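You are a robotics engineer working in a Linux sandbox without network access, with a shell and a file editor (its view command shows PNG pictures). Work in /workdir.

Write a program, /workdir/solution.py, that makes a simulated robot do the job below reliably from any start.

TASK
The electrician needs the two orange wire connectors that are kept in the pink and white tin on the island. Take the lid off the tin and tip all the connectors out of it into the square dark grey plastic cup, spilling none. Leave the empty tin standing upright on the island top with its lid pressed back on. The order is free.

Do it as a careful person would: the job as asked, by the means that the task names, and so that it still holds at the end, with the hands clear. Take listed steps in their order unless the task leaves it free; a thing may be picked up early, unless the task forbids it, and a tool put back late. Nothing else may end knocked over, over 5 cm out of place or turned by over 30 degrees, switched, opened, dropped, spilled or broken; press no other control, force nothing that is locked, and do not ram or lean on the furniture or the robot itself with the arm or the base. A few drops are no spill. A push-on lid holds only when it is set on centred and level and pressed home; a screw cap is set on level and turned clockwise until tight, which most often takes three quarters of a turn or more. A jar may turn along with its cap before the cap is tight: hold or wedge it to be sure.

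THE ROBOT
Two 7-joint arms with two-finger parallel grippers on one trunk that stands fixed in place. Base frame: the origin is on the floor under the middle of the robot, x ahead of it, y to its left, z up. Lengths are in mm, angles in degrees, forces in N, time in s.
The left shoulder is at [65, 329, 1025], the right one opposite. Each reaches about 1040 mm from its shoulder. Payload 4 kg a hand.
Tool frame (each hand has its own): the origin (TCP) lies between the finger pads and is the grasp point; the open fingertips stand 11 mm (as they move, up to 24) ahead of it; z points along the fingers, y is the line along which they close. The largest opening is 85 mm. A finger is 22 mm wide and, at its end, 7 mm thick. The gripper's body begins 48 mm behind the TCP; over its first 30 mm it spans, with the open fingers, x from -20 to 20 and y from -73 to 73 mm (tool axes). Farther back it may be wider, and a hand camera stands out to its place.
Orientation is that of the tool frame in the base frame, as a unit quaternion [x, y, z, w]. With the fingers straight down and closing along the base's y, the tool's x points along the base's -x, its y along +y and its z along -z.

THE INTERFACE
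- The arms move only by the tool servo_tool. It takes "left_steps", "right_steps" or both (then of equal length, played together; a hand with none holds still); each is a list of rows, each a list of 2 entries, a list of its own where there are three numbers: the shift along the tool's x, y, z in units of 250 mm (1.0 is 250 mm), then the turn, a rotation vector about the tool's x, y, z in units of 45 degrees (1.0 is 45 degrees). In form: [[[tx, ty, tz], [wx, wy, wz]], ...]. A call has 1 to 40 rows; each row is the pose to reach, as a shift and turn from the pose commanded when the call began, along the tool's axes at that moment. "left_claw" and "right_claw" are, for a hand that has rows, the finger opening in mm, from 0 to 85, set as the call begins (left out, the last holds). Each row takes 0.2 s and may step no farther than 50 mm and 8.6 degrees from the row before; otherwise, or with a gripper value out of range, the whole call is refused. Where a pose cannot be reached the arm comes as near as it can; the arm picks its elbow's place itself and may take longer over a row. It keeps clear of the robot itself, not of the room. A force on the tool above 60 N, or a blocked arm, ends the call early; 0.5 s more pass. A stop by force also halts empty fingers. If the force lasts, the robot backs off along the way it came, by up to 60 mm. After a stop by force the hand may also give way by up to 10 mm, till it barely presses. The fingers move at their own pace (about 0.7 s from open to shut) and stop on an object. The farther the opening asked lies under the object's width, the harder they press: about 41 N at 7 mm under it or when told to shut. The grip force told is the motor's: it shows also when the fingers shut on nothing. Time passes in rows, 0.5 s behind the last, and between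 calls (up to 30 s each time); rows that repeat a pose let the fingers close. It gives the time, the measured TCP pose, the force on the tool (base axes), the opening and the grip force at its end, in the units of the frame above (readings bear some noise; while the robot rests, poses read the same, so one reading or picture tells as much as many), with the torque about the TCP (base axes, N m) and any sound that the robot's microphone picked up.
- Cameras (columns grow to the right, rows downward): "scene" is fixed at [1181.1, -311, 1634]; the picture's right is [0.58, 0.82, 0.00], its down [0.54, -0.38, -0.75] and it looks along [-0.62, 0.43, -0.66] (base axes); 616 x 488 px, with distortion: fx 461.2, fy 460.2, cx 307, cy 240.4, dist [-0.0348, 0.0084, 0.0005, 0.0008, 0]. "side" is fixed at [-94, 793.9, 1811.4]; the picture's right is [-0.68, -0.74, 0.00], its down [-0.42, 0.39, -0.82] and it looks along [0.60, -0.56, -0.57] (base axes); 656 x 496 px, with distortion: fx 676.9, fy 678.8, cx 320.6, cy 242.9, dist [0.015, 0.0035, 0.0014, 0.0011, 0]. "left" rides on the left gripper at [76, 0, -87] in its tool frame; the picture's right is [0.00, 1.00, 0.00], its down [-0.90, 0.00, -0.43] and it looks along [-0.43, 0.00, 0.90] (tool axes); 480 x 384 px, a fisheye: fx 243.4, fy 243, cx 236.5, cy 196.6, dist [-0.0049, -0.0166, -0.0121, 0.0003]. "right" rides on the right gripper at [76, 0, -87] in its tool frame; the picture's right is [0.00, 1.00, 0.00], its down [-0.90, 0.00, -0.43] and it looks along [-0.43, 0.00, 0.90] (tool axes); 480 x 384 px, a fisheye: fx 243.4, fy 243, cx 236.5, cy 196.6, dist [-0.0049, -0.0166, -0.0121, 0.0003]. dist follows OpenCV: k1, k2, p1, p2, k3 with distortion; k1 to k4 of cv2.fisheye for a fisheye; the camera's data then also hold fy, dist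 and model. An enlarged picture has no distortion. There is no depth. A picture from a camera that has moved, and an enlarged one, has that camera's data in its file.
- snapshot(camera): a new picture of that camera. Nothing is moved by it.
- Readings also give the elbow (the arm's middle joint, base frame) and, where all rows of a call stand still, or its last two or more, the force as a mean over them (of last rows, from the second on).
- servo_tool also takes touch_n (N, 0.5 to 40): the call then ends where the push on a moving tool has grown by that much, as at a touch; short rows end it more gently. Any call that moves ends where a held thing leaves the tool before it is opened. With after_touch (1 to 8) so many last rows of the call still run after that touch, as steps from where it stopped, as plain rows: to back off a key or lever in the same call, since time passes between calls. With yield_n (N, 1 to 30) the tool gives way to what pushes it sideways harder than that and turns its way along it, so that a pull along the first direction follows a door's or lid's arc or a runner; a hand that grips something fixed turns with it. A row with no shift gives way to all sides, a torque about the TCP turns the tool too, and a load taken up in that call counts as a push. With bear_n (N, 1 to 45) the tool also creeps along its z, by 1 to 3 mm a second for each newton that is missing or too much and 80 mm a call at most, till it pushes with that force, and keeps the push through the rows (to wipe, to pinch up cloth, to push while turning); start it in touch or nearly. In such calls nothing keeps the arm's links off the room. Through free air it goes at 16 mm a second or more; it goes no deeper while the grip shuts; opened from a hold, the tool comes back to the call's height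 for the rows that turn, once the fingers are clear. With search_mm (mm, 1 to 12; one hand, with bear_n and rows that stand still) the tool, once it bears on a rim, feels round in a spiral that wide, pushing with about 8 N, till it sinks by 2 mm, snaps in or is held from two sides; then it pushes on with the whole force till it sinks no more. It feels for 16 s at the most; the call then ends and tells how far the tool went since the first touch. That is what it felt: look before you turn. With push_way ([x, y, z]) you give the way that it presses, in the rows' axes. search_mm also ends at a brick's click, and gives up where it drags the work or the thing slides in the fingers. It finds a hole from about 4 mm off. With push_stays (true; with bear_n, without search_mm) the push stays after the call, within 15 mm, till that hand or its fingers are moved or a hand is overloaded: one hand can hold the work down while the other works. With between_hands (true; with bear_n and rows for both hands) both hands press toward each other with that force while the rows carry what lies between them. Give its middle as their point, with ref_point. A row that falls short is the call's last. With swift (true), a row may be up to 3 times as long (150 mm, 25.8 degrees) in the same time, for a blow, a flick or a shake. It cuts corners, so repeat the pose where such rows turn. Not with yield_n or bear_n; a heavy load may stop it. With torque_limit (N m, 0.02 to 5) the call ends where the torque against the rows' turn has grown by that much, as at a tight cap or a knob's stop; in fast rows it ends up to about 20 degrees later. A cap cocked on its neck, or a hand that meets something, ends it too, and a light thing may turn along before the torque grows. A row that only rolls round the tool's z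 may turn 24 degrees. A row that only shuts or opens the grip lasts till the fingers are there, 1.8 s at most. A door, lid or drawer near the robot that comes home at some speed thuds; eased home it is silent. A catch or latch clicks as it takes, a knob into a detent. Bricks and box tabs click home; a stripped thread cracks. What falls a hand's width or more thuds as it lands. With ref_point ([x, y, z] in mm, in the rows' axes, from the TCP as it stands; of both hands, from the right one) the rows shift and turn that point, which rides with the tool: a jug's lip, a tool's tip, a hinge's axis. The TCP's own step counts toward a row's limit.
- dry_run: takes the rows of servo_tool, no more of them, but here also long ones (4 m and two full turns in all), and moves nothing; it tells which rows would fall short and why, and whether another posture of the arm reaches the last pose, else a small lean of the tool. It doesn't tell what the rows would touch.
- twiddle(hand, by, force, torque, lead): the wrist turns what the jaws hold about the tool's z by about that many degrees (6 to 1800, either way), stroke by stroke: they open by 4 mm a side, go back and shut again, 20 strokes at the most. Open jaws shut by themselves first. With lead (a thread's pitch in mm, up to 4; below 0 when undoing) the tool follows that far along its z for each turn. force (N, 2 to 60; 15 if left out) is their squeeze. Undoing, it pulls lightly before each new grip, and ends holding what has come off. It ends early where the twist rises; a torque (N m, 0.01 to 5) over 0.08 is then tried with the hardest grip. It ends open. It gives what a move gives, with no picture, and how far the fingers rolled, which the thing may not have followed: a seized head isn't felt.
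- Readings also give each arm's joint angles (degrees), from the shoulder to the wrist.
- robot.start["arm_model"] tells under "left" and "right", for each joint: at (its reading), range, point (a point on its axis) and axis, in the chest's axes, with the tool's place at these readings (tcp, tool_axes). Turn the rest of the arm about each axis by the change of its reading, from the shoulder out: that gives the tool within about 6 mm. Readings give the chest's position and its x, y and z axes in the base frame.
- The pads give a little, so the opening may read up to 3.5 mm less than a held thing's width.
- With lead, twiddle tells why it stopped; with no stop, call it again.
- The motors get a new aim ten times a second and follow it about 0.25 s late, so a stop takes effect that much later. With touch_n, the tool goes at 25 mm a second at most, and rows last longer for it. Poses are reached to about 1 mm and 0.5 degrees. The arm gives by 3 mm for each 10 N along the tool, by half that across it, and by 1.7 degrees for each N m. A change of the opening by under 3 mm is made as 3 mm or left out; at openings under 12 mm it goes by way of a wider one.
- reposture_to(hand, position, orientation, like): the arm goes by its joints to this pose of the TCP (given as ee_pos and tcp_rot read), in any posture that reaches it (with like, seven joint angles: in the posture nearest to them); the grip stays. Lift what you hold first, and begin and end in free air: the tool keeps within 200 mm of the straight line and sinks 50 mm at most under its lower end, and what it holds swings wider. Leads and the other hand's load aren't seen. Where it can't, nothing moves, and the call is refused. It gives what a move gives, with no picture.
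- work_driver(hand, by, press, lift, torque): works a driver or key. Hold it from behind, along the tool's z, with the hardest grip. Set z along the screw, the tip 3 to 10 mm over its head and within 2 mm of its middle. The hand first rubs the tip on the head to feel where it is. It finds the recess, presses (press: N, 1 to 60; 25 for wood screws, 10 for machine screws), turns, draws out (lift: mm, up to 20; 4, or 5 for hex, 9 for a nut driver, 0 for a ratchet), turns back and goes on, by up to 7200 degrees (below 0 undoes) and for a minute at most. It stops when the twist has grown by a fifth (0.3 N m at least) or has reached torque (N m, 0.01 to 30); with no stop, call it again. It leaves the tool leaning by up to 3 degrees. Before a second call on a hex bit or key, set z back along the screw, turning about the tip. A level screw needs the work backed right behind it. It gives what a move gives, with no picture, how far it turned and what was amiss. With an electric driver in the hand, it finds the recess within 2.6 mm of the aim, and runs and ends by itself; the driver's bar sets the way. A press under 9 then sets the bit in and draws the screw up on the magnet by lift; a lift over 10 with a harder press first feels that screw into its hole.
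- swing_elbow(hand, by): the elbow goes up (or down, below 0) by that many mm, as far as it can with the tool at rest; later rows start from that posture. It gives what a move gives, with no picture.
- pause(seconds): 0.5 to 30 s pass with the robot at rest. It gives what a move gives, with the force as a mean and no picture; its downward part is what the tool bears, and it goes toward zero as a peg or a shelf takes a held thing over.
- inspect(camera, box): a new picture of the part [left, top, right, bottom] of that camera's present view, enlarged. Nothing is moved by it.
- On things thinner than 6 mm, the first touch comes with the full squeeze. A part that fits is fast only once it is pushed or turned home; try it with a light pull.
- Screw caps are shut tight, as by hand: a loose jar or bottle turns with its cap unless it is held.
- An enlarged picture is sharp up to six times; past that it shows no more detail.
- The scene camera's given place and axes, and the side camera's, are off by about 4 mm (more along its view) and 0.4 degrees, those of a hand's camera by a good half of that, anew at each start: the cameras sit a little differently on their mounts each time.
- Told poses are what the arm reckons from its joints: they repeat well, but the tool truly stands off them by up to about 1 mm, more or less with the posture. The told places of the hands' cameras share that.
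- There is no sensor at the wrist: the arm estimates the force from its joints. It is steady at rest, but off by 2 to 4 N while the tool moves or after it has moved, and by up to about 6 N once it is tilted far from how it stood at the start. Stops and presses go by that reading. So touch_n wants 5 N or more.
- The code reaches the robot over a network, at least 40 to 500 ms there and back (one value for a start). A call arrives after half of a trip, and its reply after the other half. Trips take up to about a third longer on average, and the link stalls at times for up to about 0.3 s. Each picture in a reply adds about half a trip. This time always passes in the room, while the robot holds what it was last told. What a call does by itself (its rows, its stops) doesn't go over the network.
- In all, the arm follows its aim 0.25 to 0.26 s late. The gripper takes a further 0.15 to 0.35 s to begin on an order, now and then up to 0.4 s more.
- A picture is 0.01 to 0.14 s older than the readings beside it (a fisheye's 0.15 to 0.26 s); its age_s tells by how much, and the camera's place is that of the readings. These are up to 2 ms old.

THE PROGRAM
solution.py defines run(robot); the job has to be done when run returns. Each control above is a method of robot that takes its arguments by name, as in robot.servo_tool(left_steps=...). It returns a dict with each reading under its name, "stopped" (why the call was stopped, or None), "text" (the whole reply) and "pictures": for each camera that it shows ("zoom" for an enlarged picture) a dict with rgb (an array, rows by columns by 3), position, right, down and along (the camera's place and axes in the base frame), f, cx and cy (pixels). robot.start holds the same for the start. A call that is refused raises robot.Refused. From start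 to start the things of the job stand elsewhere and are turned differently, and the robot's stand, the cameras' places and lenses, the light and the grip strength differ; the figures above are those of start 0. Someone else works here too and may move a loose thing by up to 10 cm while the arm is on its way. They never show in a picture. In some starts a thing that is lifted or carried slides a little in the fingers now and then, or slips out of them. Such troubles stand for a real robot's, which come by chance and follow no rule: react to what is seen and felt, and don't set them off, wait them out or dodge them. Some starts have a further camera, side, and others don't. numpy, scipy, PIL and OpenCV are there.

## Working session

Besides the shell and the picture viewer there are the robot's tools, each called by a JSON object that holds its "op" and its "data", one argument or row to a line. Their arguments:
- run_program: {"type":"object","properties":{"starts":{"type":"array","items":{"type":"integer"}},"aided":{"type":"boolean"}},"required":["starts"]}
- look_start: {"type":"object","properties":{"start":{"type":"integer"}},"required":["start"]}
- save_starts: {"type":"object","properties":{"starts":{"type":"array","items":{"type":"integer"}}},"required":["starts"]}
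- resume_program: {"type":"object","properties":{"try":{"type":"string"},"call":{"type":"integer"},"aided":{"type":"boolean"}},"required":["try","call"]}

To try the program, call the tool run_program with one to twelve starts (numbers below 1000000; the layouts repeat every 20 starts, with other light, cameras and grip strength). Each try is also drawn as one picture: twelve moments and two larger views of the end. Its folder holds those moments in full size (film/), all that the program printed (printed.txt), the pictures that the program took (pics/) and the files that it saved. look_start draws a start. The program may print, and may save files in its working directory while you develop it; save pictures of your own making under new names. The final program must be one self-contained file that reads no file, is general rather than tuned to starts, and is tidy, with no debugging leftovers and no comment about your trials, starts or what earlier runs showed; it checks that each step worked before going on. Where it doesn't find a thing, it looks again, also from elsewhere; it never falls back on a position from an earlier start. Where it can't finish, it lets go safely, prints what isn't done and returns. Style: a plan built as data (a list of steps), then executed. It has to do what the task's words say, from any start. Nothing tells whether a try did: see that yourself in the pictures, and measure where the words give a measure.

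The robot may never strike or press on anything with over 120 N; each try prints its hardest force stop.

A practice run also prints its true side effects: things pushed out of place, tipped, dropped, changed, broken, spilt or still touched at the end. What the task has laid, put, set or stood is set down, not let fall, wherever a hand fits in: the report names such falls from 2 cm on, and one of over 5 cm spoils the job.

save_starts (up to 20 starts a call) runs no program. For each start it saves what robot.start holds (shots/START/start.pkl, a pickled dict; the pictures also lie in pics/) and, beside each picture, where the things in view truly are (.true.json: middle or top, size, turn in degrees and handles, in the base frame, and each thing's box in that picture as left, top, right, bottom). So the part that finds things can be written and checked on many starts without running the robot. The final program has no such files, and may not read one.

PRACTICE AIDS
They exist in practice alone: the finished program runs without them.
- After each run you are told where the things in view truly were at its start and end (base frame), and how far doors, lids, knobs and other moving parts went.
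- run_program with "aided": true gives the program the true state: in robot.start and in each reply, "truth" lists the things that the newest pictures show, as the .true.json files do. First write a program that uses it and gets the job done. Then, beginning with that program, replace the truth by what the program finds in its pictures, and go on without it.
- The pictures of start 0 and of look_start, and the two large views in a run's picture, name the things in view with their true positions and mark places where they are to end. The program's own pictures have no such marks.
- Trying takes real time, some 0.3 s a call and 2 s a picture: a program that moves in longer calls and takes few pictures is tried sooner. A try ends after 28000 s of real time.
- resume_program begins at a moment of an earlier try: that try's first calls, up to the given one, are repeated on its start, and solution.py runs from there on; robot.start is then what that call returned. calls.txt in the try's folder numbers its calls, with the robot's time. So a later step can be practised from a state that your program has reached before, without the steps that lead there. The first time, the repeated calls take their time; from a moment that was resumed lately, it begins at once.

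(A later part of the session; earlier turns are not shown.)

```bash
cd /workdir && cat src/1_geometry.py
```

```text
"""Empty the wire connectors from the lidded tin into the square cup and shut the tin again.

One hand (the helper) steadies the tin while the other (the worker) pulls the lid off and lays
it down. The worker then pours, stands the tin back, sets the lid on and presses it home.
Lengths are in mm, angles in degrees (joint vectors in radians), forces in N.
"""
from collections import Counter, namedtuple
from itertools import product

import cv2
import numpy as np
from scipy import ndimage
from scipy.spatial import cKDTree
from scipy.spatial.transform import Rotation

# Sizes of the furniture and of the things of the job.
ISLAND_TOP = 890.0
TIN_WIDTH, TIN_HEIGHT = 74.0, 113.0
LABEL_MIDDLE = 48.0  # above the tin's foot
LID_WIDTH, LID_HEIGHT = 82.0, 18.0
LID_SEAT = 98.0  # from the tin's foot to the lower edge of the shut lid
CUP_WIDTH, CUP_HEIGHT = 110.0, 85.0
CORNER = 14.0  # the least radius of their upright edges

# The hand: its camera's place, and balls (x, y, z, radius) that cover it, in the tool frame.
OPEN = 85.0
SHUT_FINGERTIP = 24.0  # ahead of the tool's origin
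CAMERA_PLACE = np.array([76.0, 0.0, -87.0])
HAND_BALLS = np.array(
    [(0, side * y, z, r) for side in (-1, 1)
     for y, z, r in ((48, 2, 12), (51, -18, 14), (57, -40, 21), (52, -75, 21))]
    + [(0, 0, -72, 26)] + [(0, 0, z, 39) for z in (-115, -155, -195, -235, -275)]
    + [(-42, 0, -93, 18), (-42, 0, -112, 18), (81, 0, -100, 20), (60, -25, -152, 22), (60, 25, -152, 22)],
    float)
LID_BALLS = [(x, y, 2, 14) for x in (-27, 27) for y in (-27, 0, 27)]  # these cover the gripped lid
LINK_RADIUS = 50.0

UP = np.array([0.0, 0.0, 1.0])


class Trouble(Exception):
    """A step did not work."""


# ---------------------------------------------------------------------------- geometry

def heading(azimuth):
    return np.array([np.cos(np.radians(azimuth)), np.sin(np.radians(azimuth)), 0.0])


def azimuth_of(vector):
    return float(np.degrees(np.arctan2(vector[1], vector[0])))


def turning(axis, angle):
    return Rotation.from_rotvec(np.radians(angle) * np.asarray(axis, float)).as_matrix()


def flat_distance(a, b):
    return float(np.hypot(a[0] - b[0], a[1] - b[1]))


def hand_axes(azimuth, dip):
    """Tool axes with the fingers `dip` under the level, closing level, the camera on top."""
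    ahead, c, s = heading(azimuth), np.cos(np.radians(dip)), np.sin(np.radians(dip))
    x, z = s * ahead + c * UP, c * ahead - s * UP
    return np.column_stack([x, np.cross(z, x), z])


class Pose:
    """A place `p` and axes `R`. A thing's pose is that of the middle of its underside."""

    def __init__(self, p, R=None):
        self.p = np.array(p, float)
        self.R = np.eye(3) if R is None else R

    def __matmul__(self, other):
        return Pose(self.p + self.R @ other.p, self.R @ other.R)

    @property
    def inverse(self):
        return Pose(-self.R.T @ self.p, self.R.T)

    @property
    def yaw(self):
        return azimuth_of(self.R[:, 0])

    @property
    def leans(self):
        return self.R[2, 2] < np.cos(np.radians(4))

    def carry(self, points):
        return np.asarray(points, float) @ self.R.T + self.p

    def shifted(self, shift):
        return Pose(self.p + shift, self.R)

    def nudged(self, change):
        """Shifted along and turned about its own axes by the six numbers of `change`."""
        return self @ Pose(change[:3], Rotation.from_rotvec(change[3:], degrees=True).as_matrix())

    def raised(self, height):
        return self.shifted(height * UP)

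    def drawn_back(self, distance):
        return self.shifted(-distance * self.R[:, 2])

    def spun(self, angle):
        return Pose(self.p, self.R @ turning(UP, angle))

    def gap_to(self, other):
        """Distance and angle to another pose."""
        turn = Rotation.from_matrix(self.R.T @ other.R)
        return float(np.linalg.norm(other.p - self.p)), float(np.degrees(turn.magnitude()))


ORIGIN = Pose(np.zeros(3))


def standing(x, y, yaw=0.0, z=ISLAND_TOP):
    return Pose((x, y, z), turning(UP, yaw))


def lying(x, y, mouth):
    """The pose of the tin on its side: the middle of its label at `x`, `y`, its mouth toward that azimuth."""
    return standing(x, y, mouth) @ Pose((-LABEL_MIDDLE, 0, TIN_WIDTH / 2), turning((0, 1, 0), 90))


def subdivide(poses, step, turn):
    """The path through `poses`, without the first, in pieces of at most `step` and `turn`."""
    path = []
    for a, b in zip(poses, poses[1:]):
        distance, angle = a.gap_to(b)
        count = max(1, int(np.ceil(max(distance / step, angle / turn))))
        swing = Rotation.from_matrix(a.R.T @ b.R).as_rotvec()
        path += [Pose(a.p + (b.p - a.p) * s, a.R @ Rotation.from_rotvec(swing * s).as_matrix())
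                 for s in np.arange(1, count + 1) / count]
    return path


def simplified(path):
    """`path` without the poses that lie too close to the one before them."""
    kept = [path[0]]
    for pose, following in zip(path[1:], path[2:]):
        distance, angle = kept[-1].gap_to(following)
        if distance > 38 or angle > 7:
            kept.append(pose)
    return kept[1:] + [path[-1]]


def rounded_square(half, corner, z):
    """Points round a level square with rounded corners, and the outward direction at each."""
    flat, ring = half - corner, []
    for side in (0, 90, 180, 270):
        out, along = heading(side), heading(side + 90)
        ring += [(half * out + s * along, out) for s in np.linspace(-flat, flat, 11)]
        ring += [(flat * (out + along) + corner * heading(side + a), heading(side + a)) for a in (18, 36, 54, 72)]
    points, outward = np.moveaxis(np.array(ring), 1, 0)
    return points + z * UP, outward


# ---------------------------------------------------------------------------- arm model

class ArmModel:
    """Kinematics of one arm, for choosing grips and postures before moving."""

    def __init__(self, start, hand):
        model = start["arm_model"][hand]
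        chest = Pose(start["chest position"], np.array(start["chest axes"]).T)
        self.zero = np.radians(model["at"])
        self.low, self.high = np.radians(model["range"]).T
        self.points = chest.carry(model["point"])
        axes = np.array(model["axis"]) @ chest.R.T
        self.axes = axes / np.linalg.norm(axes, axis=1, keepdims=True)
        self.cross = np.array([np.cross(np.eye(3), axis) for axis in self.axes])
        self.tool = chest @ Pose(model["tcp"], Rotation.from_matrix(np.array(model["tool_axes"]).T).as_matrix())
        self.shoulder = self.points[1]

    def forward(self, q):
        """The tool's pose, and each joint's place and axis."""
        change = (q - self.zero)[:, None, None]
        turns = np.eye(3) + np.sin(change) * self.cross + (1 - np.cos(change)) * (self.cross @ self.cross)
        R, shift = np.eye(3), np.zeros(3)
        points, axes = np.empty((7, 3)), np.empty((7, 3))
        for i in range(7):
            points[i], axes[i] = R @ self.points[i] + shift, R @ self.axes[i]
            R = R @ turns[i]
            shift = points[i] - R @ self.points[i]
        return Pose(shift, R) @ self.tool, points, axes

    def solve(self, pose, q, rounds=15, easing=0):
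        """Joints near `q` that reach `pose`, or None. The first `easing` rounds also relax the posture."""
        for k in range(rounds):
            tool, points, axes = self.forward(q)
            error = np.r_[(pose.p - tool.p) / 300, Rotation.from_matrix(pose.R @ tool.R.T).as_rotvec()]
            if k >= easing and np.abs(error).max() < 2e-3:
                return q
            jacobian = np.vstack([np.cross(axes, tool.p - points).T / 300, axes.T])
            inverse = jacobian.T @ np.linalg.inv(jacobian @ jacobian.T + 2e-3 * np.eye(6))
            change = inverse @ error
            if k < easing:
                relax = -0.15 * ((2 * q - self.low - self.high) / (self.high - self.low)) ** 5
                relax[2] -= 0.5 * q[2]
                change += relax - inverse @ (jacobian @ relax)
            q = np.clip(q + change * min(1.0, 0.4 / np.abs(change).max()), self.low, self.high)
        return None

    def postures(self, pose):
        """The different elbow-up postures that reach `pose`."""
        wrist = pose.carry((0, 0, -310)) - self.shoulder
        if np.linalg.norm(wrist) > 735:
            return []
        facing = np.radians(azimuth_of(wrist)) * np.sign(self.axes[0, 2])
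        found = []
        for twist, bend, roll in product((-1.0, 1.0), (-1.0, 1.0), (-1.5, 1.5)):
            q = self.solve(pose, np.array([facing, 0.6, 0.0, 1.4, twist, bend, roll]), 45, 25)
            if q is not None and abs(q[2]) < 1.3 and all(np.abs(q - other).max() > 0.6 for other in found):
                found.append(q)
        return found

    def follow(self, poses, q):
        """The joints along a path that begins in posture `q`, or None if it is out of reach."""
        track = []
        for pose in poses:
            q = self.solve(pose, q)
            if q is None:
                return None
            track.append(q)
        return np.array(track)

    def lifted(self, q, height):
        """`q` with the arm swung up at the shoulder till the tool is at `height`, or as far as it goes."""
        pitch = np.radians(2) * np.eye(7)[1]
        while self.forward(q)[0].p[2] < height:
            higher = max(q + pitch, q - pitch, key=lambda other: self.forward(other)[0].p[2])
            if self.forward(higher)[0].p[2] < self.forward(q)[0].p[2] + 1:
                break
            q = higher
        return q

    def sweep(self, postures):
        """The tool's poses as the joints go evenly through `postures`, without the first."""
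        poses = []
        for a, b in zip(postures, postures[1:]):
            count = int(np.ceil(np.degrees(np.abs(b - a).max()) / 3))
            poses += [self.forward(q)[0] for q in np.linspace(a, b, count + 1)[1:]]
        return poses

    def strain(self, track):
        """A cost that grows as a track comes near the ends of the joints' ranges."""
        margin = np.degrees(np.minimum(track - self.low, self.high - track)).min(axis=0)
        wanted = np.array([125, 20, 20, 12, 40, 15, 30])  # the first keeps the arm from crossing the chest
        stretched = max(0.0, 1 - np.degrees(track[:, 3].min()) / 35)
        return float(10 * np.sum(np.maximum(0, 1 - margin / wanted) ** 2) + 10 * stretched ** 2)

    def balls(self, track, load=()):
        """Balls that cover the arm, the hand and its `load` in all postures of a track."""
        hand, covered = np.vstack([HAND_BALLS, *load]), []
        for q in track:
            tool, points, _ = self.forward(q)
            links = np.vstack([np.linspace(points[5], points[3], 6), np.linspace(points[3], points[1], 6)[1:]])
            covered += [np.c_[tool.carry(hand[:, :3]), hand[:, 3]], np.c_[links, np.full(len(links), LINK_RADIUS)]]
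        return np.vstack(covered)


def ball_gap(a, b):
    """The smallest gap between two sets of balls."""
    return float((np.linalg.norm(a[:, None, :3] - b[:, :3], axis=2) - a[:, 3:] - b[:, 3]).min())
```

```bash
cd /workdir && cat src/3_rig.py; cat src/2_scene.py | head -5; cat build.sh; cat dev/liddrop.py; cat dev/devlog.py; cat dev/summ.py
```

```text
# ---------------------------------------------------------------------------- moving the robot

class Rig:
    """The robot's controls in terms of poses in the base frame."""

    def __init__(self, robot):
        self.robot = robot
        self.readings = robot.start
        self.arms = {hand: ArmModel(robot.start, hand) for hand in ("left", "right")}
        self.sounds = []

    def call(self, control, **arguments):
        try:
            reply = getattr(self.robot, control)(**arguments)
        except self.robot.Refused as refusal:
            raise Trouble(f"{control} was refused: {refusal}") from None
        if "left_ee_pos" in reply:
            self.readings = reply
        self.sounds += [sound.strip() for sound in str(reply.get("heard") or "").split(",") if sound.strip()]
        return reply

    def pose(self, hand):
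        return Pose(self.readings[f"{hand}_ee_pos"], Rotation.from_quat(self.readings[f"{hand}_tcp_rot"]).as_matrix())

    def joints(self, hand):
        return np.radians(self.readings[f"{hand}_joint angles"])

    def balls(self, hand):
        return self.arms[hand].balls([self.joints(hand)])

    def opening(self, hand):
        return self.readings[f"{hand}_gripper_width"]

    def holds(self, hand, width):
        return self.readings[f"{hand}_finger_force"] > 8 and abs(self.opening(hand) - width + 0.5) < 2.5

    def last_heard(self, *sounds):
        return next((sound for sound in reversed(self.sounds) if sound in sounds), None)

    def moment(self, hand):
        return np.array(self.readings[f"{hand}_moment"])

    def picture(self, camera):
        return self.call("snapshot", camera=camera)["pictures"][camera]

    def rows(self, hand, path):
        back = self.pose(hand).inverse
        steps = [back @ pose for pose in path]
        return [[(step.p / 250).tolist(), (Rotation.from_matrix(step.R).as_rotvec(degrees=True) / 45).tolist()]
                for step in steps]

    def glide(self, hand, poses, step=40.0, turn=7.5, **options):
        """Move through `poses`; returns why the hand was stopped, or None."""
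        poses, tries = list(poses), 2
        while poses:
            here = self.pose(hand)
            path = subdivide([here] + poses, step, turn)
            count = 1
            while count < min(39, len(path)) and here.gap_to(path[count])[1] < 160:
                count += 1
            rows = self.rows(hand, path[:count] + [path[count - 1]])
            stopped = self.call("servo_tool", **{f"{hand}_steps": rows}, **options)["stopped"]
            if stopped:
                return stopped
            distance, angle = self.pose(hand).gap_to(path[count - 1])
            poses = path[count:]
            if distance > 30 or angle > 8 or (distance > 5 or angle > 3) and not tries:
                return f"the {hand} hand fell short by {distance:.0f} mm and {angle:.0f} degrees"
            if distance > 5 or angle > 3:
                poses, tries = path[count - 1:], tries - 1
        return None

    def move(self, hand, poses, **options):
        stopped = self.glide(hand, poses, **options)
        if stopped:
            raise Trouble(stopped)

    def feel(self, hand, *poses, force=6.0, step=3.0):
        """Creep through `poses`; tells whether something was touched on the way."""
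        stopped = self.glide(hand, poses, step=step, turn=step, touch_n=force)
        if stopped and "force" not in stopped:
            raise Trouble(stopped)
        return bool(stopped)

    def stay(self, hand, rows, **options):
        return self.call("servo_tool", **{f"{hand}_steps": [[[0, 0, 0], [0, 0, 0]]] * rows}, **options)

    def jaws(self, hand, opening):
        self.stay(hand, 5, **{f"{hand}_claw": opening})

    def lift_elbow(self, hand):
        """The elbow drifts sideways as the hand moves; this puts it back on top."""
        if abs(self.joints(hand)[2]) > 0.25:
            self.call("swing_elbow", hand=hand, by=250)

    def reposture(self, hand, q):
        pose = self.arms[hand].forward(q)[0]
        stopped = self.call("reposture_to", hand=hand, position=pose.p.tolist(), like=np.degrees(q).tolist(),
                            orientation=Rotation.from_matrix(pose.R).as_quat().tolist())["stopped"]
        if stopped:
            raise Trouble(stopped)


class Eyes:
    """Measurements with a hand's camera."""

    def __init__(self, rig, hand):
        self.rig, self.hand = rig, hand
        self.offset = np.zeros(3)  # how far the camera's told place is off, in the tool frame

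    def corrected(self, picture):
        return dict(picture, position=picture["position"] - self.rig.pose(self.hand).R @ self.offset)

    def picture(self):
        return self.corrected(self.rig.picture(self.hand))

    def close_up(self, picture, points):
        """A new, enlarged picture of the part of `picture` that shows `points`."""
        pixels = project(picture, points)
        size = np.array(picture["rgb"].shape[1::-1])
        low = np.clip(np.nanmin(pixels, axis=0) - 12, 0, size - 40)
        high = np.clip(np.nanmax(pixels, axis=0) + 12, low + 40, size)
        box = [int(value) for value in (*low, *high)]
        return self.corrected(self.rig.call("inspect", camera=self.hand, box=box)["pictures"]["zoom"])

    def locate(self, shapes, guess, reach, least=None):
        """A sighting of the first of `shapes` that is found standing within `reach` of `guess`, or None."""
        picture = self.picture()
        for shape in shapes:
            sighting = seek_standing(picture, shape, guess, reach)
            if shape.cue is pinkness and sighting.quality > 0.4:
                zoom = self.close_up(picture, sighting.pose.carry(shape.rings.reshape(-1, 3)))
                pink = pinkness(zoom)
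                sighting = cocked = fit_outline(zoom, pink, shape, sighting.pose, STANDING)
                for _ in range(2):
                    cocked = fit_outline(zoom, pink, shape, cocked.pose, LEANING)
                sighting = cocked if cocked.pose.leans else sighting
            if sighting.quality >= (least or shape.least):
                return sighting
        return None

    def in_hand(self, shape, grip):
        """The pose of a gripped thing in the tool frame, if it is found near `grip`."""
        tool = self.rig.pose(self.hand)
        sighting = seek_gripped(self.picture(), shape, tool @ grip)
        return tool.inverse @ sighting.pose if sighting.quality >= 0.55 else None


# ---------------------------------------------------------------------------- the island as a whole

def pink_places(pictures):
    """Where the shut tin may stand, the likeliest first: lid-sized pink patches at the lid's height."""
    cell = 6.0
#!/bin/sh
cd /workdir
case "$1" in
 log) cat src/[1-6]_*.py dev/devlog.py $2 > solution.py;;
 *) cat src/[1-6]_*.py > solution.py;;
esac

# dev only: lose the lid above the tin at several offsets, to practise the recovery
def run(robot):
    job = Job(robot)
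    for f in PLAN[0].steps + PLAN[1].steps: f(job)
    job.poured = True
    _move = Rig.move; B = [None]
    def move(self, hand, poses, **k):
        if B[0] is not None and k.get('turn') == 4:
            s, B[0] = B[0], None
            a, b = self.pose(hand), poses[0]
            _move(self, hand, subdivide([a, b], a.gap_to(b)[0] / 19.99, 90)[:int(s * 20)] if s <= 1 else poses, **k)
            self.jaws(hand, OPEN); raise Trouble('dev drop')
        return _move(self, hand, poses, **k)
    Rig.move = move
    for b in [[2, 1, 0.9, 0.7], [1, 0.8, 0.6, 0.45]][robot.start['left_ee_pos'][0] % 2 > 1]:
        B[0] = b; LOG('BIAS', b)
        job.askew, job.pressed = True, False
        for _ in range(12):
            undone = [st for st in PLAN if not st.done(job)]
            if not undone: break
            try:
                for f in undone[0].steps: f(job)
            except Trouble as t:
                print(f"Could not {undone[0].goal}: {t}"); job.sure = False; let_go(job)
        else: return
        job.sure = False


# ================================================================ development logging
import pickle, time as _time
TRUTH = {}; N = [0]; _print = print
def LOG(*a):
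    with open('log.txt', 'a') as f: _print(*a, file=f)
def print(*a):
    LOG(*a); _print(*a)
def _r(v, n=1): return str(np.round(np.asarray(v, float), n).tolist()).replace(', ', ',')
def _truth(t):
    return ' '.join(f"{x['name'][-3:]}{[int(round(v)) for v in x['centre']]}y{x['yaw']:.0f}t{x['tilt']}".replace(' ', '') for x in t if x['name'] in ('tea tin', 'lid', 'parts cup') or 'conn' in x['name'])
_call = Rig.call; CALLS = [0]; LAST = {}
def call(self, control, **a):
    r = _call(self, control, **a); CALLS[0] += 1
    t = r.get('truth', [])
    for x in t: TRUTH[x['name']] = x
    if control in ('servo_tool', 'reposture_to', 'swing_elbow'):
        h = 'left' if ('left_steps' in a or a.get('hand') == 'left') else 'right'
        o = {k: v for k, v in a.items() if 'steps' not in k and k not in ('position', 'orientation', 'like', 'hand')}
        LOG(f"  #{CALLS[0]} {r['time_s']} {control[:3]} {h[0]} {o or ''} p={r[h+'_ee_pos']} F={r[h+'_ft_force']} M={r[h+'_moment']} w={r[h+'_gripper_width']} q={np.round(r[h+'_joint angles']).astype(int).tolist()} {(r['stopped'] or '')[:110]} {r.get('heard','')} | {_truth(t)}".replace(', ', ','))
    elif control in ('snapshot', 'inspect'):
        LAST['zoom'] = r['pictures'].get('zoom')
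        if control == 'snapshot': LAST['pic'] = list(r['pictures'].values())[0]
    return r
Rig.call = call
def _save(kind, eyes, **d):
    N[0] += 1; P = eyes.rig.pose(eyes.hand)
    pickle.dump(dict(kind=kind, hand=eyes.hand, tool=(P.p, P.R), opening=eyes.rig.opening(eyes.hand), truth=dict(TRUTH), offset=eyes.offset.copy(), **LAST, **d), open(f'rec{N[0]:02d}_{kind}.pkl', 'wb'))
_NM = {'cup': 'parts cup', 'shut tin': 'lid', 'open tin': 'tea tin', 'fallen tin': 'tea tin', 'lid': 'lid'}
_locate = Eyes.locate
def locate(self, shapes, guess, reach, least=None):
    s = _locate(self, shapes, guess, reach, least); shape = s.shape if s else shapes[0]; t = TRUTH.get(_NM[shape.name])
    _save('locate', self, shape=shape.name, guess=(guess.p, guess.R), found=s and (s.pose.p, s.pose.R))
    LOG(f"   rec{N[0]} locate {shape.name}: " + (f"{_r(s.pose.p)} y{s.pose.yaw:.1f} q={s.quality:.2f} moved={_r(s.pose.p[:2]-guess.p[:2])}" + (f" err={_r(s.pose.p[:2]-t['centre'][:2])} {nearest_face(s.pose,t['yaw'])-t['yaw']:.1f}" if t else '') if s else 'NONE'))
    return s
Eyes.locate = locate
_in_hand = Eyes.in_hand
def in_hand(self, shape, grip):
    g = _in_hand(self, shape, grip); _save('inhand', self, shape=shape.name, grip=(grip.p, grip.R), found=g and (g.p, g.R))
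    d = g and grip.inverse @ g
    LOG(f"   rec{N[0]} in_hand {shape.name}: " + (f"change={_r(d.p)} {_r(Rotation.from_matrix(d.R).as_rotvec(degrees=True))} tool_in_thing={_r(g.inverse.p)}" if g else 'NONE'))
    return g
Eyes.in_hand = in_hand
def _wrap(name, show):
    f = globals()[name]
    def g(*a, **k):
        v = f(*a, **k); LOG(f"   {name}: {show(v)}"); return v
    globals()[name] = g
_wrap('orange_share', lambda v: round(v, 4)); _wrap('pad_offset', lambda v: round(v, 2)); _wrap('raised_points', len); _wrap('bare_places', len)
_wrap('pink_places', lambda v: [_r(p.p[:2], 0) for p in v])
_cheapest = cheapest
def cheapest(options, lack):
    import sys
    who = sys._getframe(1).f_code.co_name; c = min([o[0] for o in options], default=np.inf)
    if who == 'choose_grip': LAST['pour'] = c
    else: LOG(f"   {who} cost {c:.1f} of {len(options)} cpu={_time.process_time():.0f}")
    return _cheapest(options, lack)
_best = Job.best_pour
def best_pour(self, tin, grip, q, limit=np.inf):
    import sys
    c, p = _best(self, tin, grip, q, limit)
    if sys._getframe(1).f_code.co_name == 'take_tin':
        r = p or self.pour
        LOG(f"   pour cost {LAST.pop('pour'):.1f}/{c:.1f} face {tin.yaw:.0f} dip {np.degrees(np.arcsin(-grip.R[2,2])):.0f} az {r.azimuth:.0f} side {r.side} h {r.height} was {self.pour}")
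    return c, p
Job.best_pour = best_pour
_Room = Room.__init__
def _init(self, middle, points=()):
    _Room(self, middle, points); LAST['points'] = np.array(points)
Room.__init__ = _init
_without = without_hand
def without_hand(pictures):
    pickle.dump((pictures, dict(TRUTH)), open('survey.pkl', 'wb')); return _without(pictures)
def _step(f):
    def g(job):
        LOG('STEP', f.__name__, f'cpu={_time.process_time():.0f}'); f(job)
        if f.__name__ == 'survey': pickle.dump((LAST.pop('points'), job.bare, job.tin.p, job.cup.p), open('room.pkl', 'wb'))
    return g
for _stage in PLAN: _stage.steps[:] = map(_step, _stage.steps)
LETTING_GO[:] = map(_step, LETTING_GO)
_fallen_pose = fallen_pose
def fallen_pose(picture, label):
    v = _fallen_pose(picture, label); N[0] += 1
    pickle.dump(dict(kind='fallen', pic=picture, label=(label.p, label.R), truth=dict(TRUTH)), open(f'rec{N[0]:02d}_fallen.pkl', 'wb'))
    LOG(f"   rec{N[0]} fallen_pose centre={_r(v.carry(56.5 * UP))} mouth={azimuth_of(v.R[:, 2]):.1f}"); return v

# true clearance of the hand and its load from the things that are not part of the job
JOB = []
_job_init = Job.__init__
def job_init(self, robot): _job_init(self, robot); JOB.append(self)
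Job.__init__ = job_init
_glide = Rig.glide
def glide(self, hand, poses, **k):
    import sys
    job = JOB[0]; poses = list(poses); path = subdivide([self.pose(hand)] + poses, 10, 4)
    B = np.vstack([HAND_BALLS] + ([LID_BALLS] if job.carried is LID and hand == job.worker else []))
    balls = np.vstack([np.c_[p.carry(B[:, :3]), B[:, 3]] for p in path])
    if job.carried is OPEN_TIN and hand == job.worker: balls = np.vstack([balls, tin_balls([p @ job.grip for p in path])])
    for n, t in TRUTH.items():
        if 'size' not in t or 'centre' not in t or n in ('tea tin', 'lid') or 'conn' in n or 'island' in n or t['centre'][2] < 890: continue
        L = standing(*t['centre'][:2], t['yaw']).inverse.carry(balls[:, :3]); h = np.array(t['size']) / 2
        parts = [(h[:2], t['centre'][2] + h[2] - 890)] if 'glue' not in n else [(h[:2], 130), (np.array([14, 14]), 160), (np.array([5, 5]), 185)]
        g = min((np.hypot(np.linalg.norm(np.maximum(np.abs(L[:, :2]) - a + min(a) * .5, 0), axis=1).clip(min(a) * .5) - min(a) * .5, np.maximum(L[:, 2] - top, 0)) - balls[:, 3]).min() for a, top in parts)
        if g < 22:
            f = sys._getframe(1)
            while f.f_code.co_name in ('move', 'feel', 'carry'): f = f.f_back
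            LOG(f"   NEAR {n} {g:.0f} in {f.f_code.co_name}")
    return _glide(self, hand, poses, **k)
Rig.glide = glide
import sys,glob,re,json,numpy as np
for d in sorted(glob.glob(f'/workdir/runs/{sys.argv[1]}*')):
    L=open(d+'/log.txt').read(); out=[d.split('/')[-1]]
    q={}
    for m in re.finditer(r'locate ([a-z ]+): .* q=([\d.]+)',L): q[m[1]]=min(q.get(m[1],1),float(m[2]))
    out.append('q '+' '.join(f'{k[:2]}{v*100:.0f}' for k,v in q.items()))
    out.append('pad '+','.join(re.findall(r'pad_offset: (\S+)',L)))
    out.append('cost '+' '.join(a[:3]+b for a,b in re.findall(r'(steady_tin|lay_lid_down|take_lid|pour) cost (\S+)',L)))
    out.append('rep%d'%L.count(' rep ')); out.append('none%d'%L.count('NONE'))
    out.append('or '+','.join(re.findall(r'orange_share: (\S+)',L)))
    ch=[(m[1][:2],json.loads(m[2])) for m in re.finditer(r'in_hand ([a-z ]+): change=(\S+)',L)]
    out.append('slides '+' '.join(f'{n}{np.round(c).astype(int).tolist()}'.replace(' ','') for n,c in ch if np.abs(c).max()>4.5))
    step=''; ev=[]
    for l in L.split('\n'):
        if l.startswith('STEP'): step=l.split()[1]
        m=re.search(r'q=\[[^]]*\] (.*?) ([a-z,]*) \|',l)
        if m:
            z=re.search(r'p=\[[^,]*,[^,]*,([^]]*)\]',l)[1]
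            if m[2]: ev.append(f'{step[:5]}:{m[2]}')
            if m[1] and ('as much as' not in m[1] or step not in('lay_lid_down','stand_tin','press_lid')): ev.append(f'{step[:7]}@{z}' + ('' if 'as much as' in m[1] else '!'+m[1][28:70]))
        if l.startswith(('Could','While','Not done','The tin')): ev.append('**'+l.split(': ')[-1][:50])
    print(' | '.join(out)); print('     ',' '.join(ev))
```

```bash
cd /workdir && sed -n 1,93p src/2_scene.py; cat dev/mock.py | head -60; ls runs/029* -d; sed -n 100,126p runs/033_start312/calls.txt | tr '\n' ';'
```

```text
# ---------------------------------------------------------------------------- the island as a whole

def pink_places(pictures):
    """Where the shut tin may stand, the likeliest first: lid-sized pink patches at the lid's height."""
    cell = 6.0
    places = grid(np.arange(200, 1150, cell), np.arange(-900, 900, cell), [ISLAND_TOP + SHUT_TIN.height])[:, :, 0]
    score = np.zeros(places.shape[:2])
    for picture in pictures:
        red, green, _ = np.moveaxis(picture["rgb"].astype(np.float32), -1, 0)
        pink = np.clip(3 * pinkness(picture) - 0.7, 0, 1) * (green > 0.3 * red)
        patch = np.nan_to_num(sample(pink.astype(np.float32), picture, places))
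        score += np.maximum(0, ndimage.uniform_filter(patch, 11) - 0.7 * ndimage.uniform_filter(patch, 27))
    peaks = np.argwhere((score == ndimage.maximum_filter(score, 21)) & (score > 0.2))
    return [standing(*places[i, j, :2]) for i, j in peaks[np.argsort(-score[tuple(peaks.T)])[:3]]]


def island_grid(middle, reach, cell):
    return grid(middle[0] + steps(reach, cell), middle[1] + steps(reach, cell), [ISLAND_TOP])[:, :, 0]


def without_hand(pictures):
    """The pictures' colours, NaN where they show the hand itself, which is dark in them all."""
    dark = np.max([picture["rgb"].mean(axis=2) for picture in pictures], axis=0) < 60
    hand = ndimage.binary_dilation(ndimage.binary_fill_holes(dark), iterations=5)
    return [dict(picture, rgb=np.where(hand[..., None], np.float32("nan"), picture["rgb"])) for picture in pictures]


def without_strays(points, radius, neighbours):
    return points[cKDTree(points).query_ball_point(points, radius, return_length=True) >= neighbours]


def raised_points(pictures):
    """Points on the edges of what stands on the island, from pictures taken close together.

    Each bit of the first picture gets the height at which the other pictures agree with it best.
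    """
    eye = pictures[0]["position"]
    ground = island_grid(eye, 560, 2.8)

    def detail(picture, height):
        level = ground + (eye - ground) * height / (eye[2] - ISLAND_TOP)
        view = np.sqrt(sample(picture["rgb"], picture, level))
        return view - cv2.GaussianBlur(view, (7, 7), 2.5)

    def summed(values):
        return cv2.sepFilter2D(np.abs(values).sum(axis=2), -1, np.ones(5) / 5, np.ones(5) / 5)

    first = detail(pictures[0], 0)
    heights = np.r_[-300, -150, -80, -40, -20, np.arange(-7, Room.TALLEST, 7.0)]
    mismatch = np.array([np.max([summed(first - detail(other, height)) for other in pictures[1:]], axis=0)
                         for height in heights])
    mismatch = np.nan_to_num(mismatch / (summed(first) + 0.15), nan=9)
    best, least = heights[mismatch.argmin(axis=0)], mismatch.min(axis=0)
    rival = np.where(np.abs(heights[:, None, None] - best) > 30, mismatch, 9).min(axis=0)
    in_all_views = mismatch[heights == 0][0] < 9
    found = (best > 12) & (summed(first) > 0.5) & (least < 0.55) & (rival > 1.5 * least) & in_all_views
    return without_strays((ground + (eye - ground) * best[..., None] / (eye[2] - ISLAND_TOP))[found], 10.0, 20)


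def bare_places(pictures, middle):
    """Places with room for the lid: well inside the even, light surface that surrounds `middle`."""
    cell = 4.0
    ground = island_grid(middle, 440, cell)
    near = np.linalg.norm(ground[..., :2] - middle[:2], axis=2) < 170
    clearance = np.zeros(ground.shape[:2])
    for picture in pictures:
        view = np.log(cv2.GaussianBlur(sample(picture["rgb"], picture, ground), (7, 7), 1.2) + 8)
        slope = np.hypot(*np.gradient(view, axis=(0, 1))).max(axis=2)
        even = np.nan_to_num(slope, nan=1) < 0.035
        if np.sum(even & near) > 500:
            shade = view - np.median(view[even & near], axis=0)
            patches, _ = ndimage.label(even & (shade.min(axis=2) > -0.35) & (np.ptp(shade, axis=2) < 0.25))
            surface = patches == np.bincount(patches[near], minlength=2)[1:].argmax() + 1
            clearance = np.maximum(clearance, cell * ndimage.distance_transform_edt(np.pad(surface, 1))[1:-1, 1:-1])
    return ground[::6, ::6][clearance[::6, ::6] > 0.75 * LID_WIDTH]


def fallen_pose(picture, label):
    """The pose of the tin that lies with its `label` there. The pink is paler toward the mouth."""
    top = grid(steps(44, 1.0), steps(30, 1.0), [TIN_WIDTH])[:, :, 0]
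    pink = sample(pinkness(picture), picture, label.carry(top)) > 0.8
    red, _, blue = sample(picture["rgb"], picture, label.carry(top))[pink].T
    return lying(*label.p[:2], label.yaw + (0 if np.cov(top[pink, 0], blue / red)[0, 1] > 0 else 180))


def orange_share(picture, shape, pose):
    """The share of the mouth of an open thing through which something orange is seen."""
    across = steps(0.4 * shape.width, 1.0)
    mouth = pose.carry(grid(across, across, [shape.height])[:, :, 0])
    red, green, blue = np.moveaxis(np.nan_to_num(sample(picture["rgb"], picture, mouth)), -1, 0)
    return float(np.mean((red > 1.5 * green + 8) & (green > blue - 3)))


"""Kinematic mock of the robot, for reach and clearance checks."""
import pickle,glob,json,sys,time,numpy as np
from scipy.spatial.transform import Rotation
def load_src():
    src=''.join(open(f'/workdir/src/{n}').read() for n in('1_geometry.py','3_rig.py','4_room.py','5_job.py','6_plan.py'))+open('/workdir/dev/stub.py').read()
    G={'__name__':'sol'}; exec(compile(src,'sol','exec'),G); open('/tmp/sol.py','w').write(src); G['MOCK']=True; return G
G=load_src(); Pose,standing,UP=G['Pose'],G['standing'],G['UP']
S=G['Shape']
class Robot:
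    class Refused(Exception): pass
    def __init__(s,k,rng=None):
        s.start=pickle.load(open(f'/workdir/shots/{k}/start.pkl','rb'))
        T={}
        for f in glob.glob(f'/workdir/shots/{k}/pics/*.true.json'):
            d=json.load(open(f))
            for x in (d if isinstance(d,list) else d.get('things',[])): T[x['name']]=x
        s.T=T; P=lambda n:standing(*T[n]['centre'][:2],T[n]['yaw'])
        s.tin,s.cup=P('tea tin'),P('parts cup')
        I=standing(*T['island top']['top'][:2],T['island top']['yaw']-90)
        s.glue=I@standing(-312,427,0,0); s.tape=I@standing(-207,439,0,0); s.glue.p[2]=s.tape.p[2]=890
        if rng is not None:
            while 1:
                d=rng.uniform(50,100)*G['heading'](rng.uniform(0,360)); t,c=s.tin,s.cup
                if rng.random()<.6: t=t.shifted(d).spun(rng.uniform(-20,20))
                else: c=c.shifted(d)
                fd=G['flat_distance']
                if fd(t.p,c.p)>135 and min(fd(a.p,b.p) for a in(t,c) for b in(s.glue,s.tape))>110 and I.inverse.carry(t.p)[0]>-500 and I.inverse.carry(t.p)[1]>95: break
            s.tin,s.cup=t,c
        s.lid=s.tin.raised(98)
        s.arms={h:G['ArmModel'](s.start,h) for h in('left','right')}
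        s.q={h:np.radians(s.start[h+'_joint angles']) for h in s.arms}; s.w={h:85.2 for h in s.arms}; s.held={h:None for h in s.arms}
        s.t=0; s.gap=1e9; s.agap=1e9; s.repost=0; s.calls=0; s.short=0; s.margin=1e9
        s.start=dict(s.start,**s.reply())
    def reply(s,stopped=None):
        r={'stopped':stopped,'text':'','time_s':round(s.t,1)}
        for h in s.arms:
            P=s.arms[h].forward(s.q[h])[0]
            r.update({h+'_ee_pos':P.p.round(1).tolist(),h+'_tcp_rot':Rotation.from_matrix(P.R).as_quat(),h+'_joint angles':np.degrees(s.q[h]),h+'_gripper_width':s.w[h],h+'_finger_force':40 if s.held[h] else 0,h+'_moment':[0,0,0],h+'_ft_force':[0,0,0]})
        e=lambda n,P,h:dict(name=n,centre=P.carry((0,0,h/2)),yaw=P.yaw,tilt=0,foot_top_z=[P.p[2],0])
        r['truth']=[e('tea tin',s.tin,113),e('lid',s.lid,18),e('parts cup',s.cup,85),e('glue bottle',s.glue,185),e('tape measure',s.tape,78),s.T['island top']]
        return r
    def check(s,h):
        b=s.arms[h].balls([s.q[h]]); R=G['Room'].__new__(G['Room']); R.corner=np.zeros(3); R.field=np.full((2,2,2),1e4)
        b=b[b[:,2]-b[:,3]>905]
        g=R.gap(b,[(s.glue,S('',130,60)),(s.glue,S('',185,24)),(s.tape,S('',78,70)),(s.cup,S('',85,110))])
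        if g<s.gap: s.gap=g; s.where=(round(s.t),h,s.arms[h].forward(s.q[h])[0].p.round())
        s.agap=min(s.agap,G['ball_gap'](b,s.arms['left' if h=='right' else 'right'].balls([s.q['left' if h=='right' else 'right']])))
        s.margin=min(s.margin,np.degrees(np.minimum(s.q[h]-s.arms[h].low,s.arms[h].high-s.q[h]).min()))
    def servo_tool(s,touch_n=None,bear_n=None,**a):
        h='left' if 'left_steps' in a else 'right'; arm=s.arms[h]; P0=arm.forward(s.q[h])[0]; s.calls+=1
        c=a.get(h+'_claw')
        if c is not None:
            s.held[h]=None; s.w[h]=c+.2
            if 50<c<80:
                n='lid' if np.linalg.norm(P0.p-s.lid.p)<20 else 'tin' if np.linalg.norm(P0.p-s.tin.p-56*UP)<25 else None
                if n: s.held[h]=(n,P0.inverse@getattr(s,n)); s.w[h]=81.6 if n=='lid' else 73.5
        last=P0
        assert len(a[h+'_steps'])<=40
        for t,w in a[h+'_steps']:
            P=P0@Pose(np.array(t)*250,Rotation.from_rotvec(np.array(w)*45,degrees=True).as_matrix()); s.t+=.2
runs/029_start220
runs/029_start223
runs/029_start225
runs/029_start226
runs/029_start227
runs/029_start228
runs/029_start230
runs/029_start231
runs/029_start232
runs/029_start236
runs/029_start237
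runs/029_start239
100 173.9 s swing_elbow;101 177.0 s servo_tool;102 177.1 s snapshot;103 179.7 s servo_tool;104 179.7 s snapshot;105 179.9 s inspect;106 181.5 s servo_tool;107 181.6 s snapshot;108 181.8 s inspect;109 183.0 s servo_tool;110 185.5 s servo_tool;111 187.5 s servo_tool;112 187.5 s snapshot;113 189.3 s servo_tool;114 191.2 s servo_tool;115 193.4 s servo_tool;116 195.4 s servo_tool;117 197.4 s servo_tool;118 197.5 s snapshot;119 200.2 s servo_tool;120 200.3 s snapshot;121 200.6 s inspect;122 202.9 s servo_tool;123 202.9 s snapshot;124 203.1 s inspect;125 204.7 s servo_tool;126 204.8 s snapshot;
```

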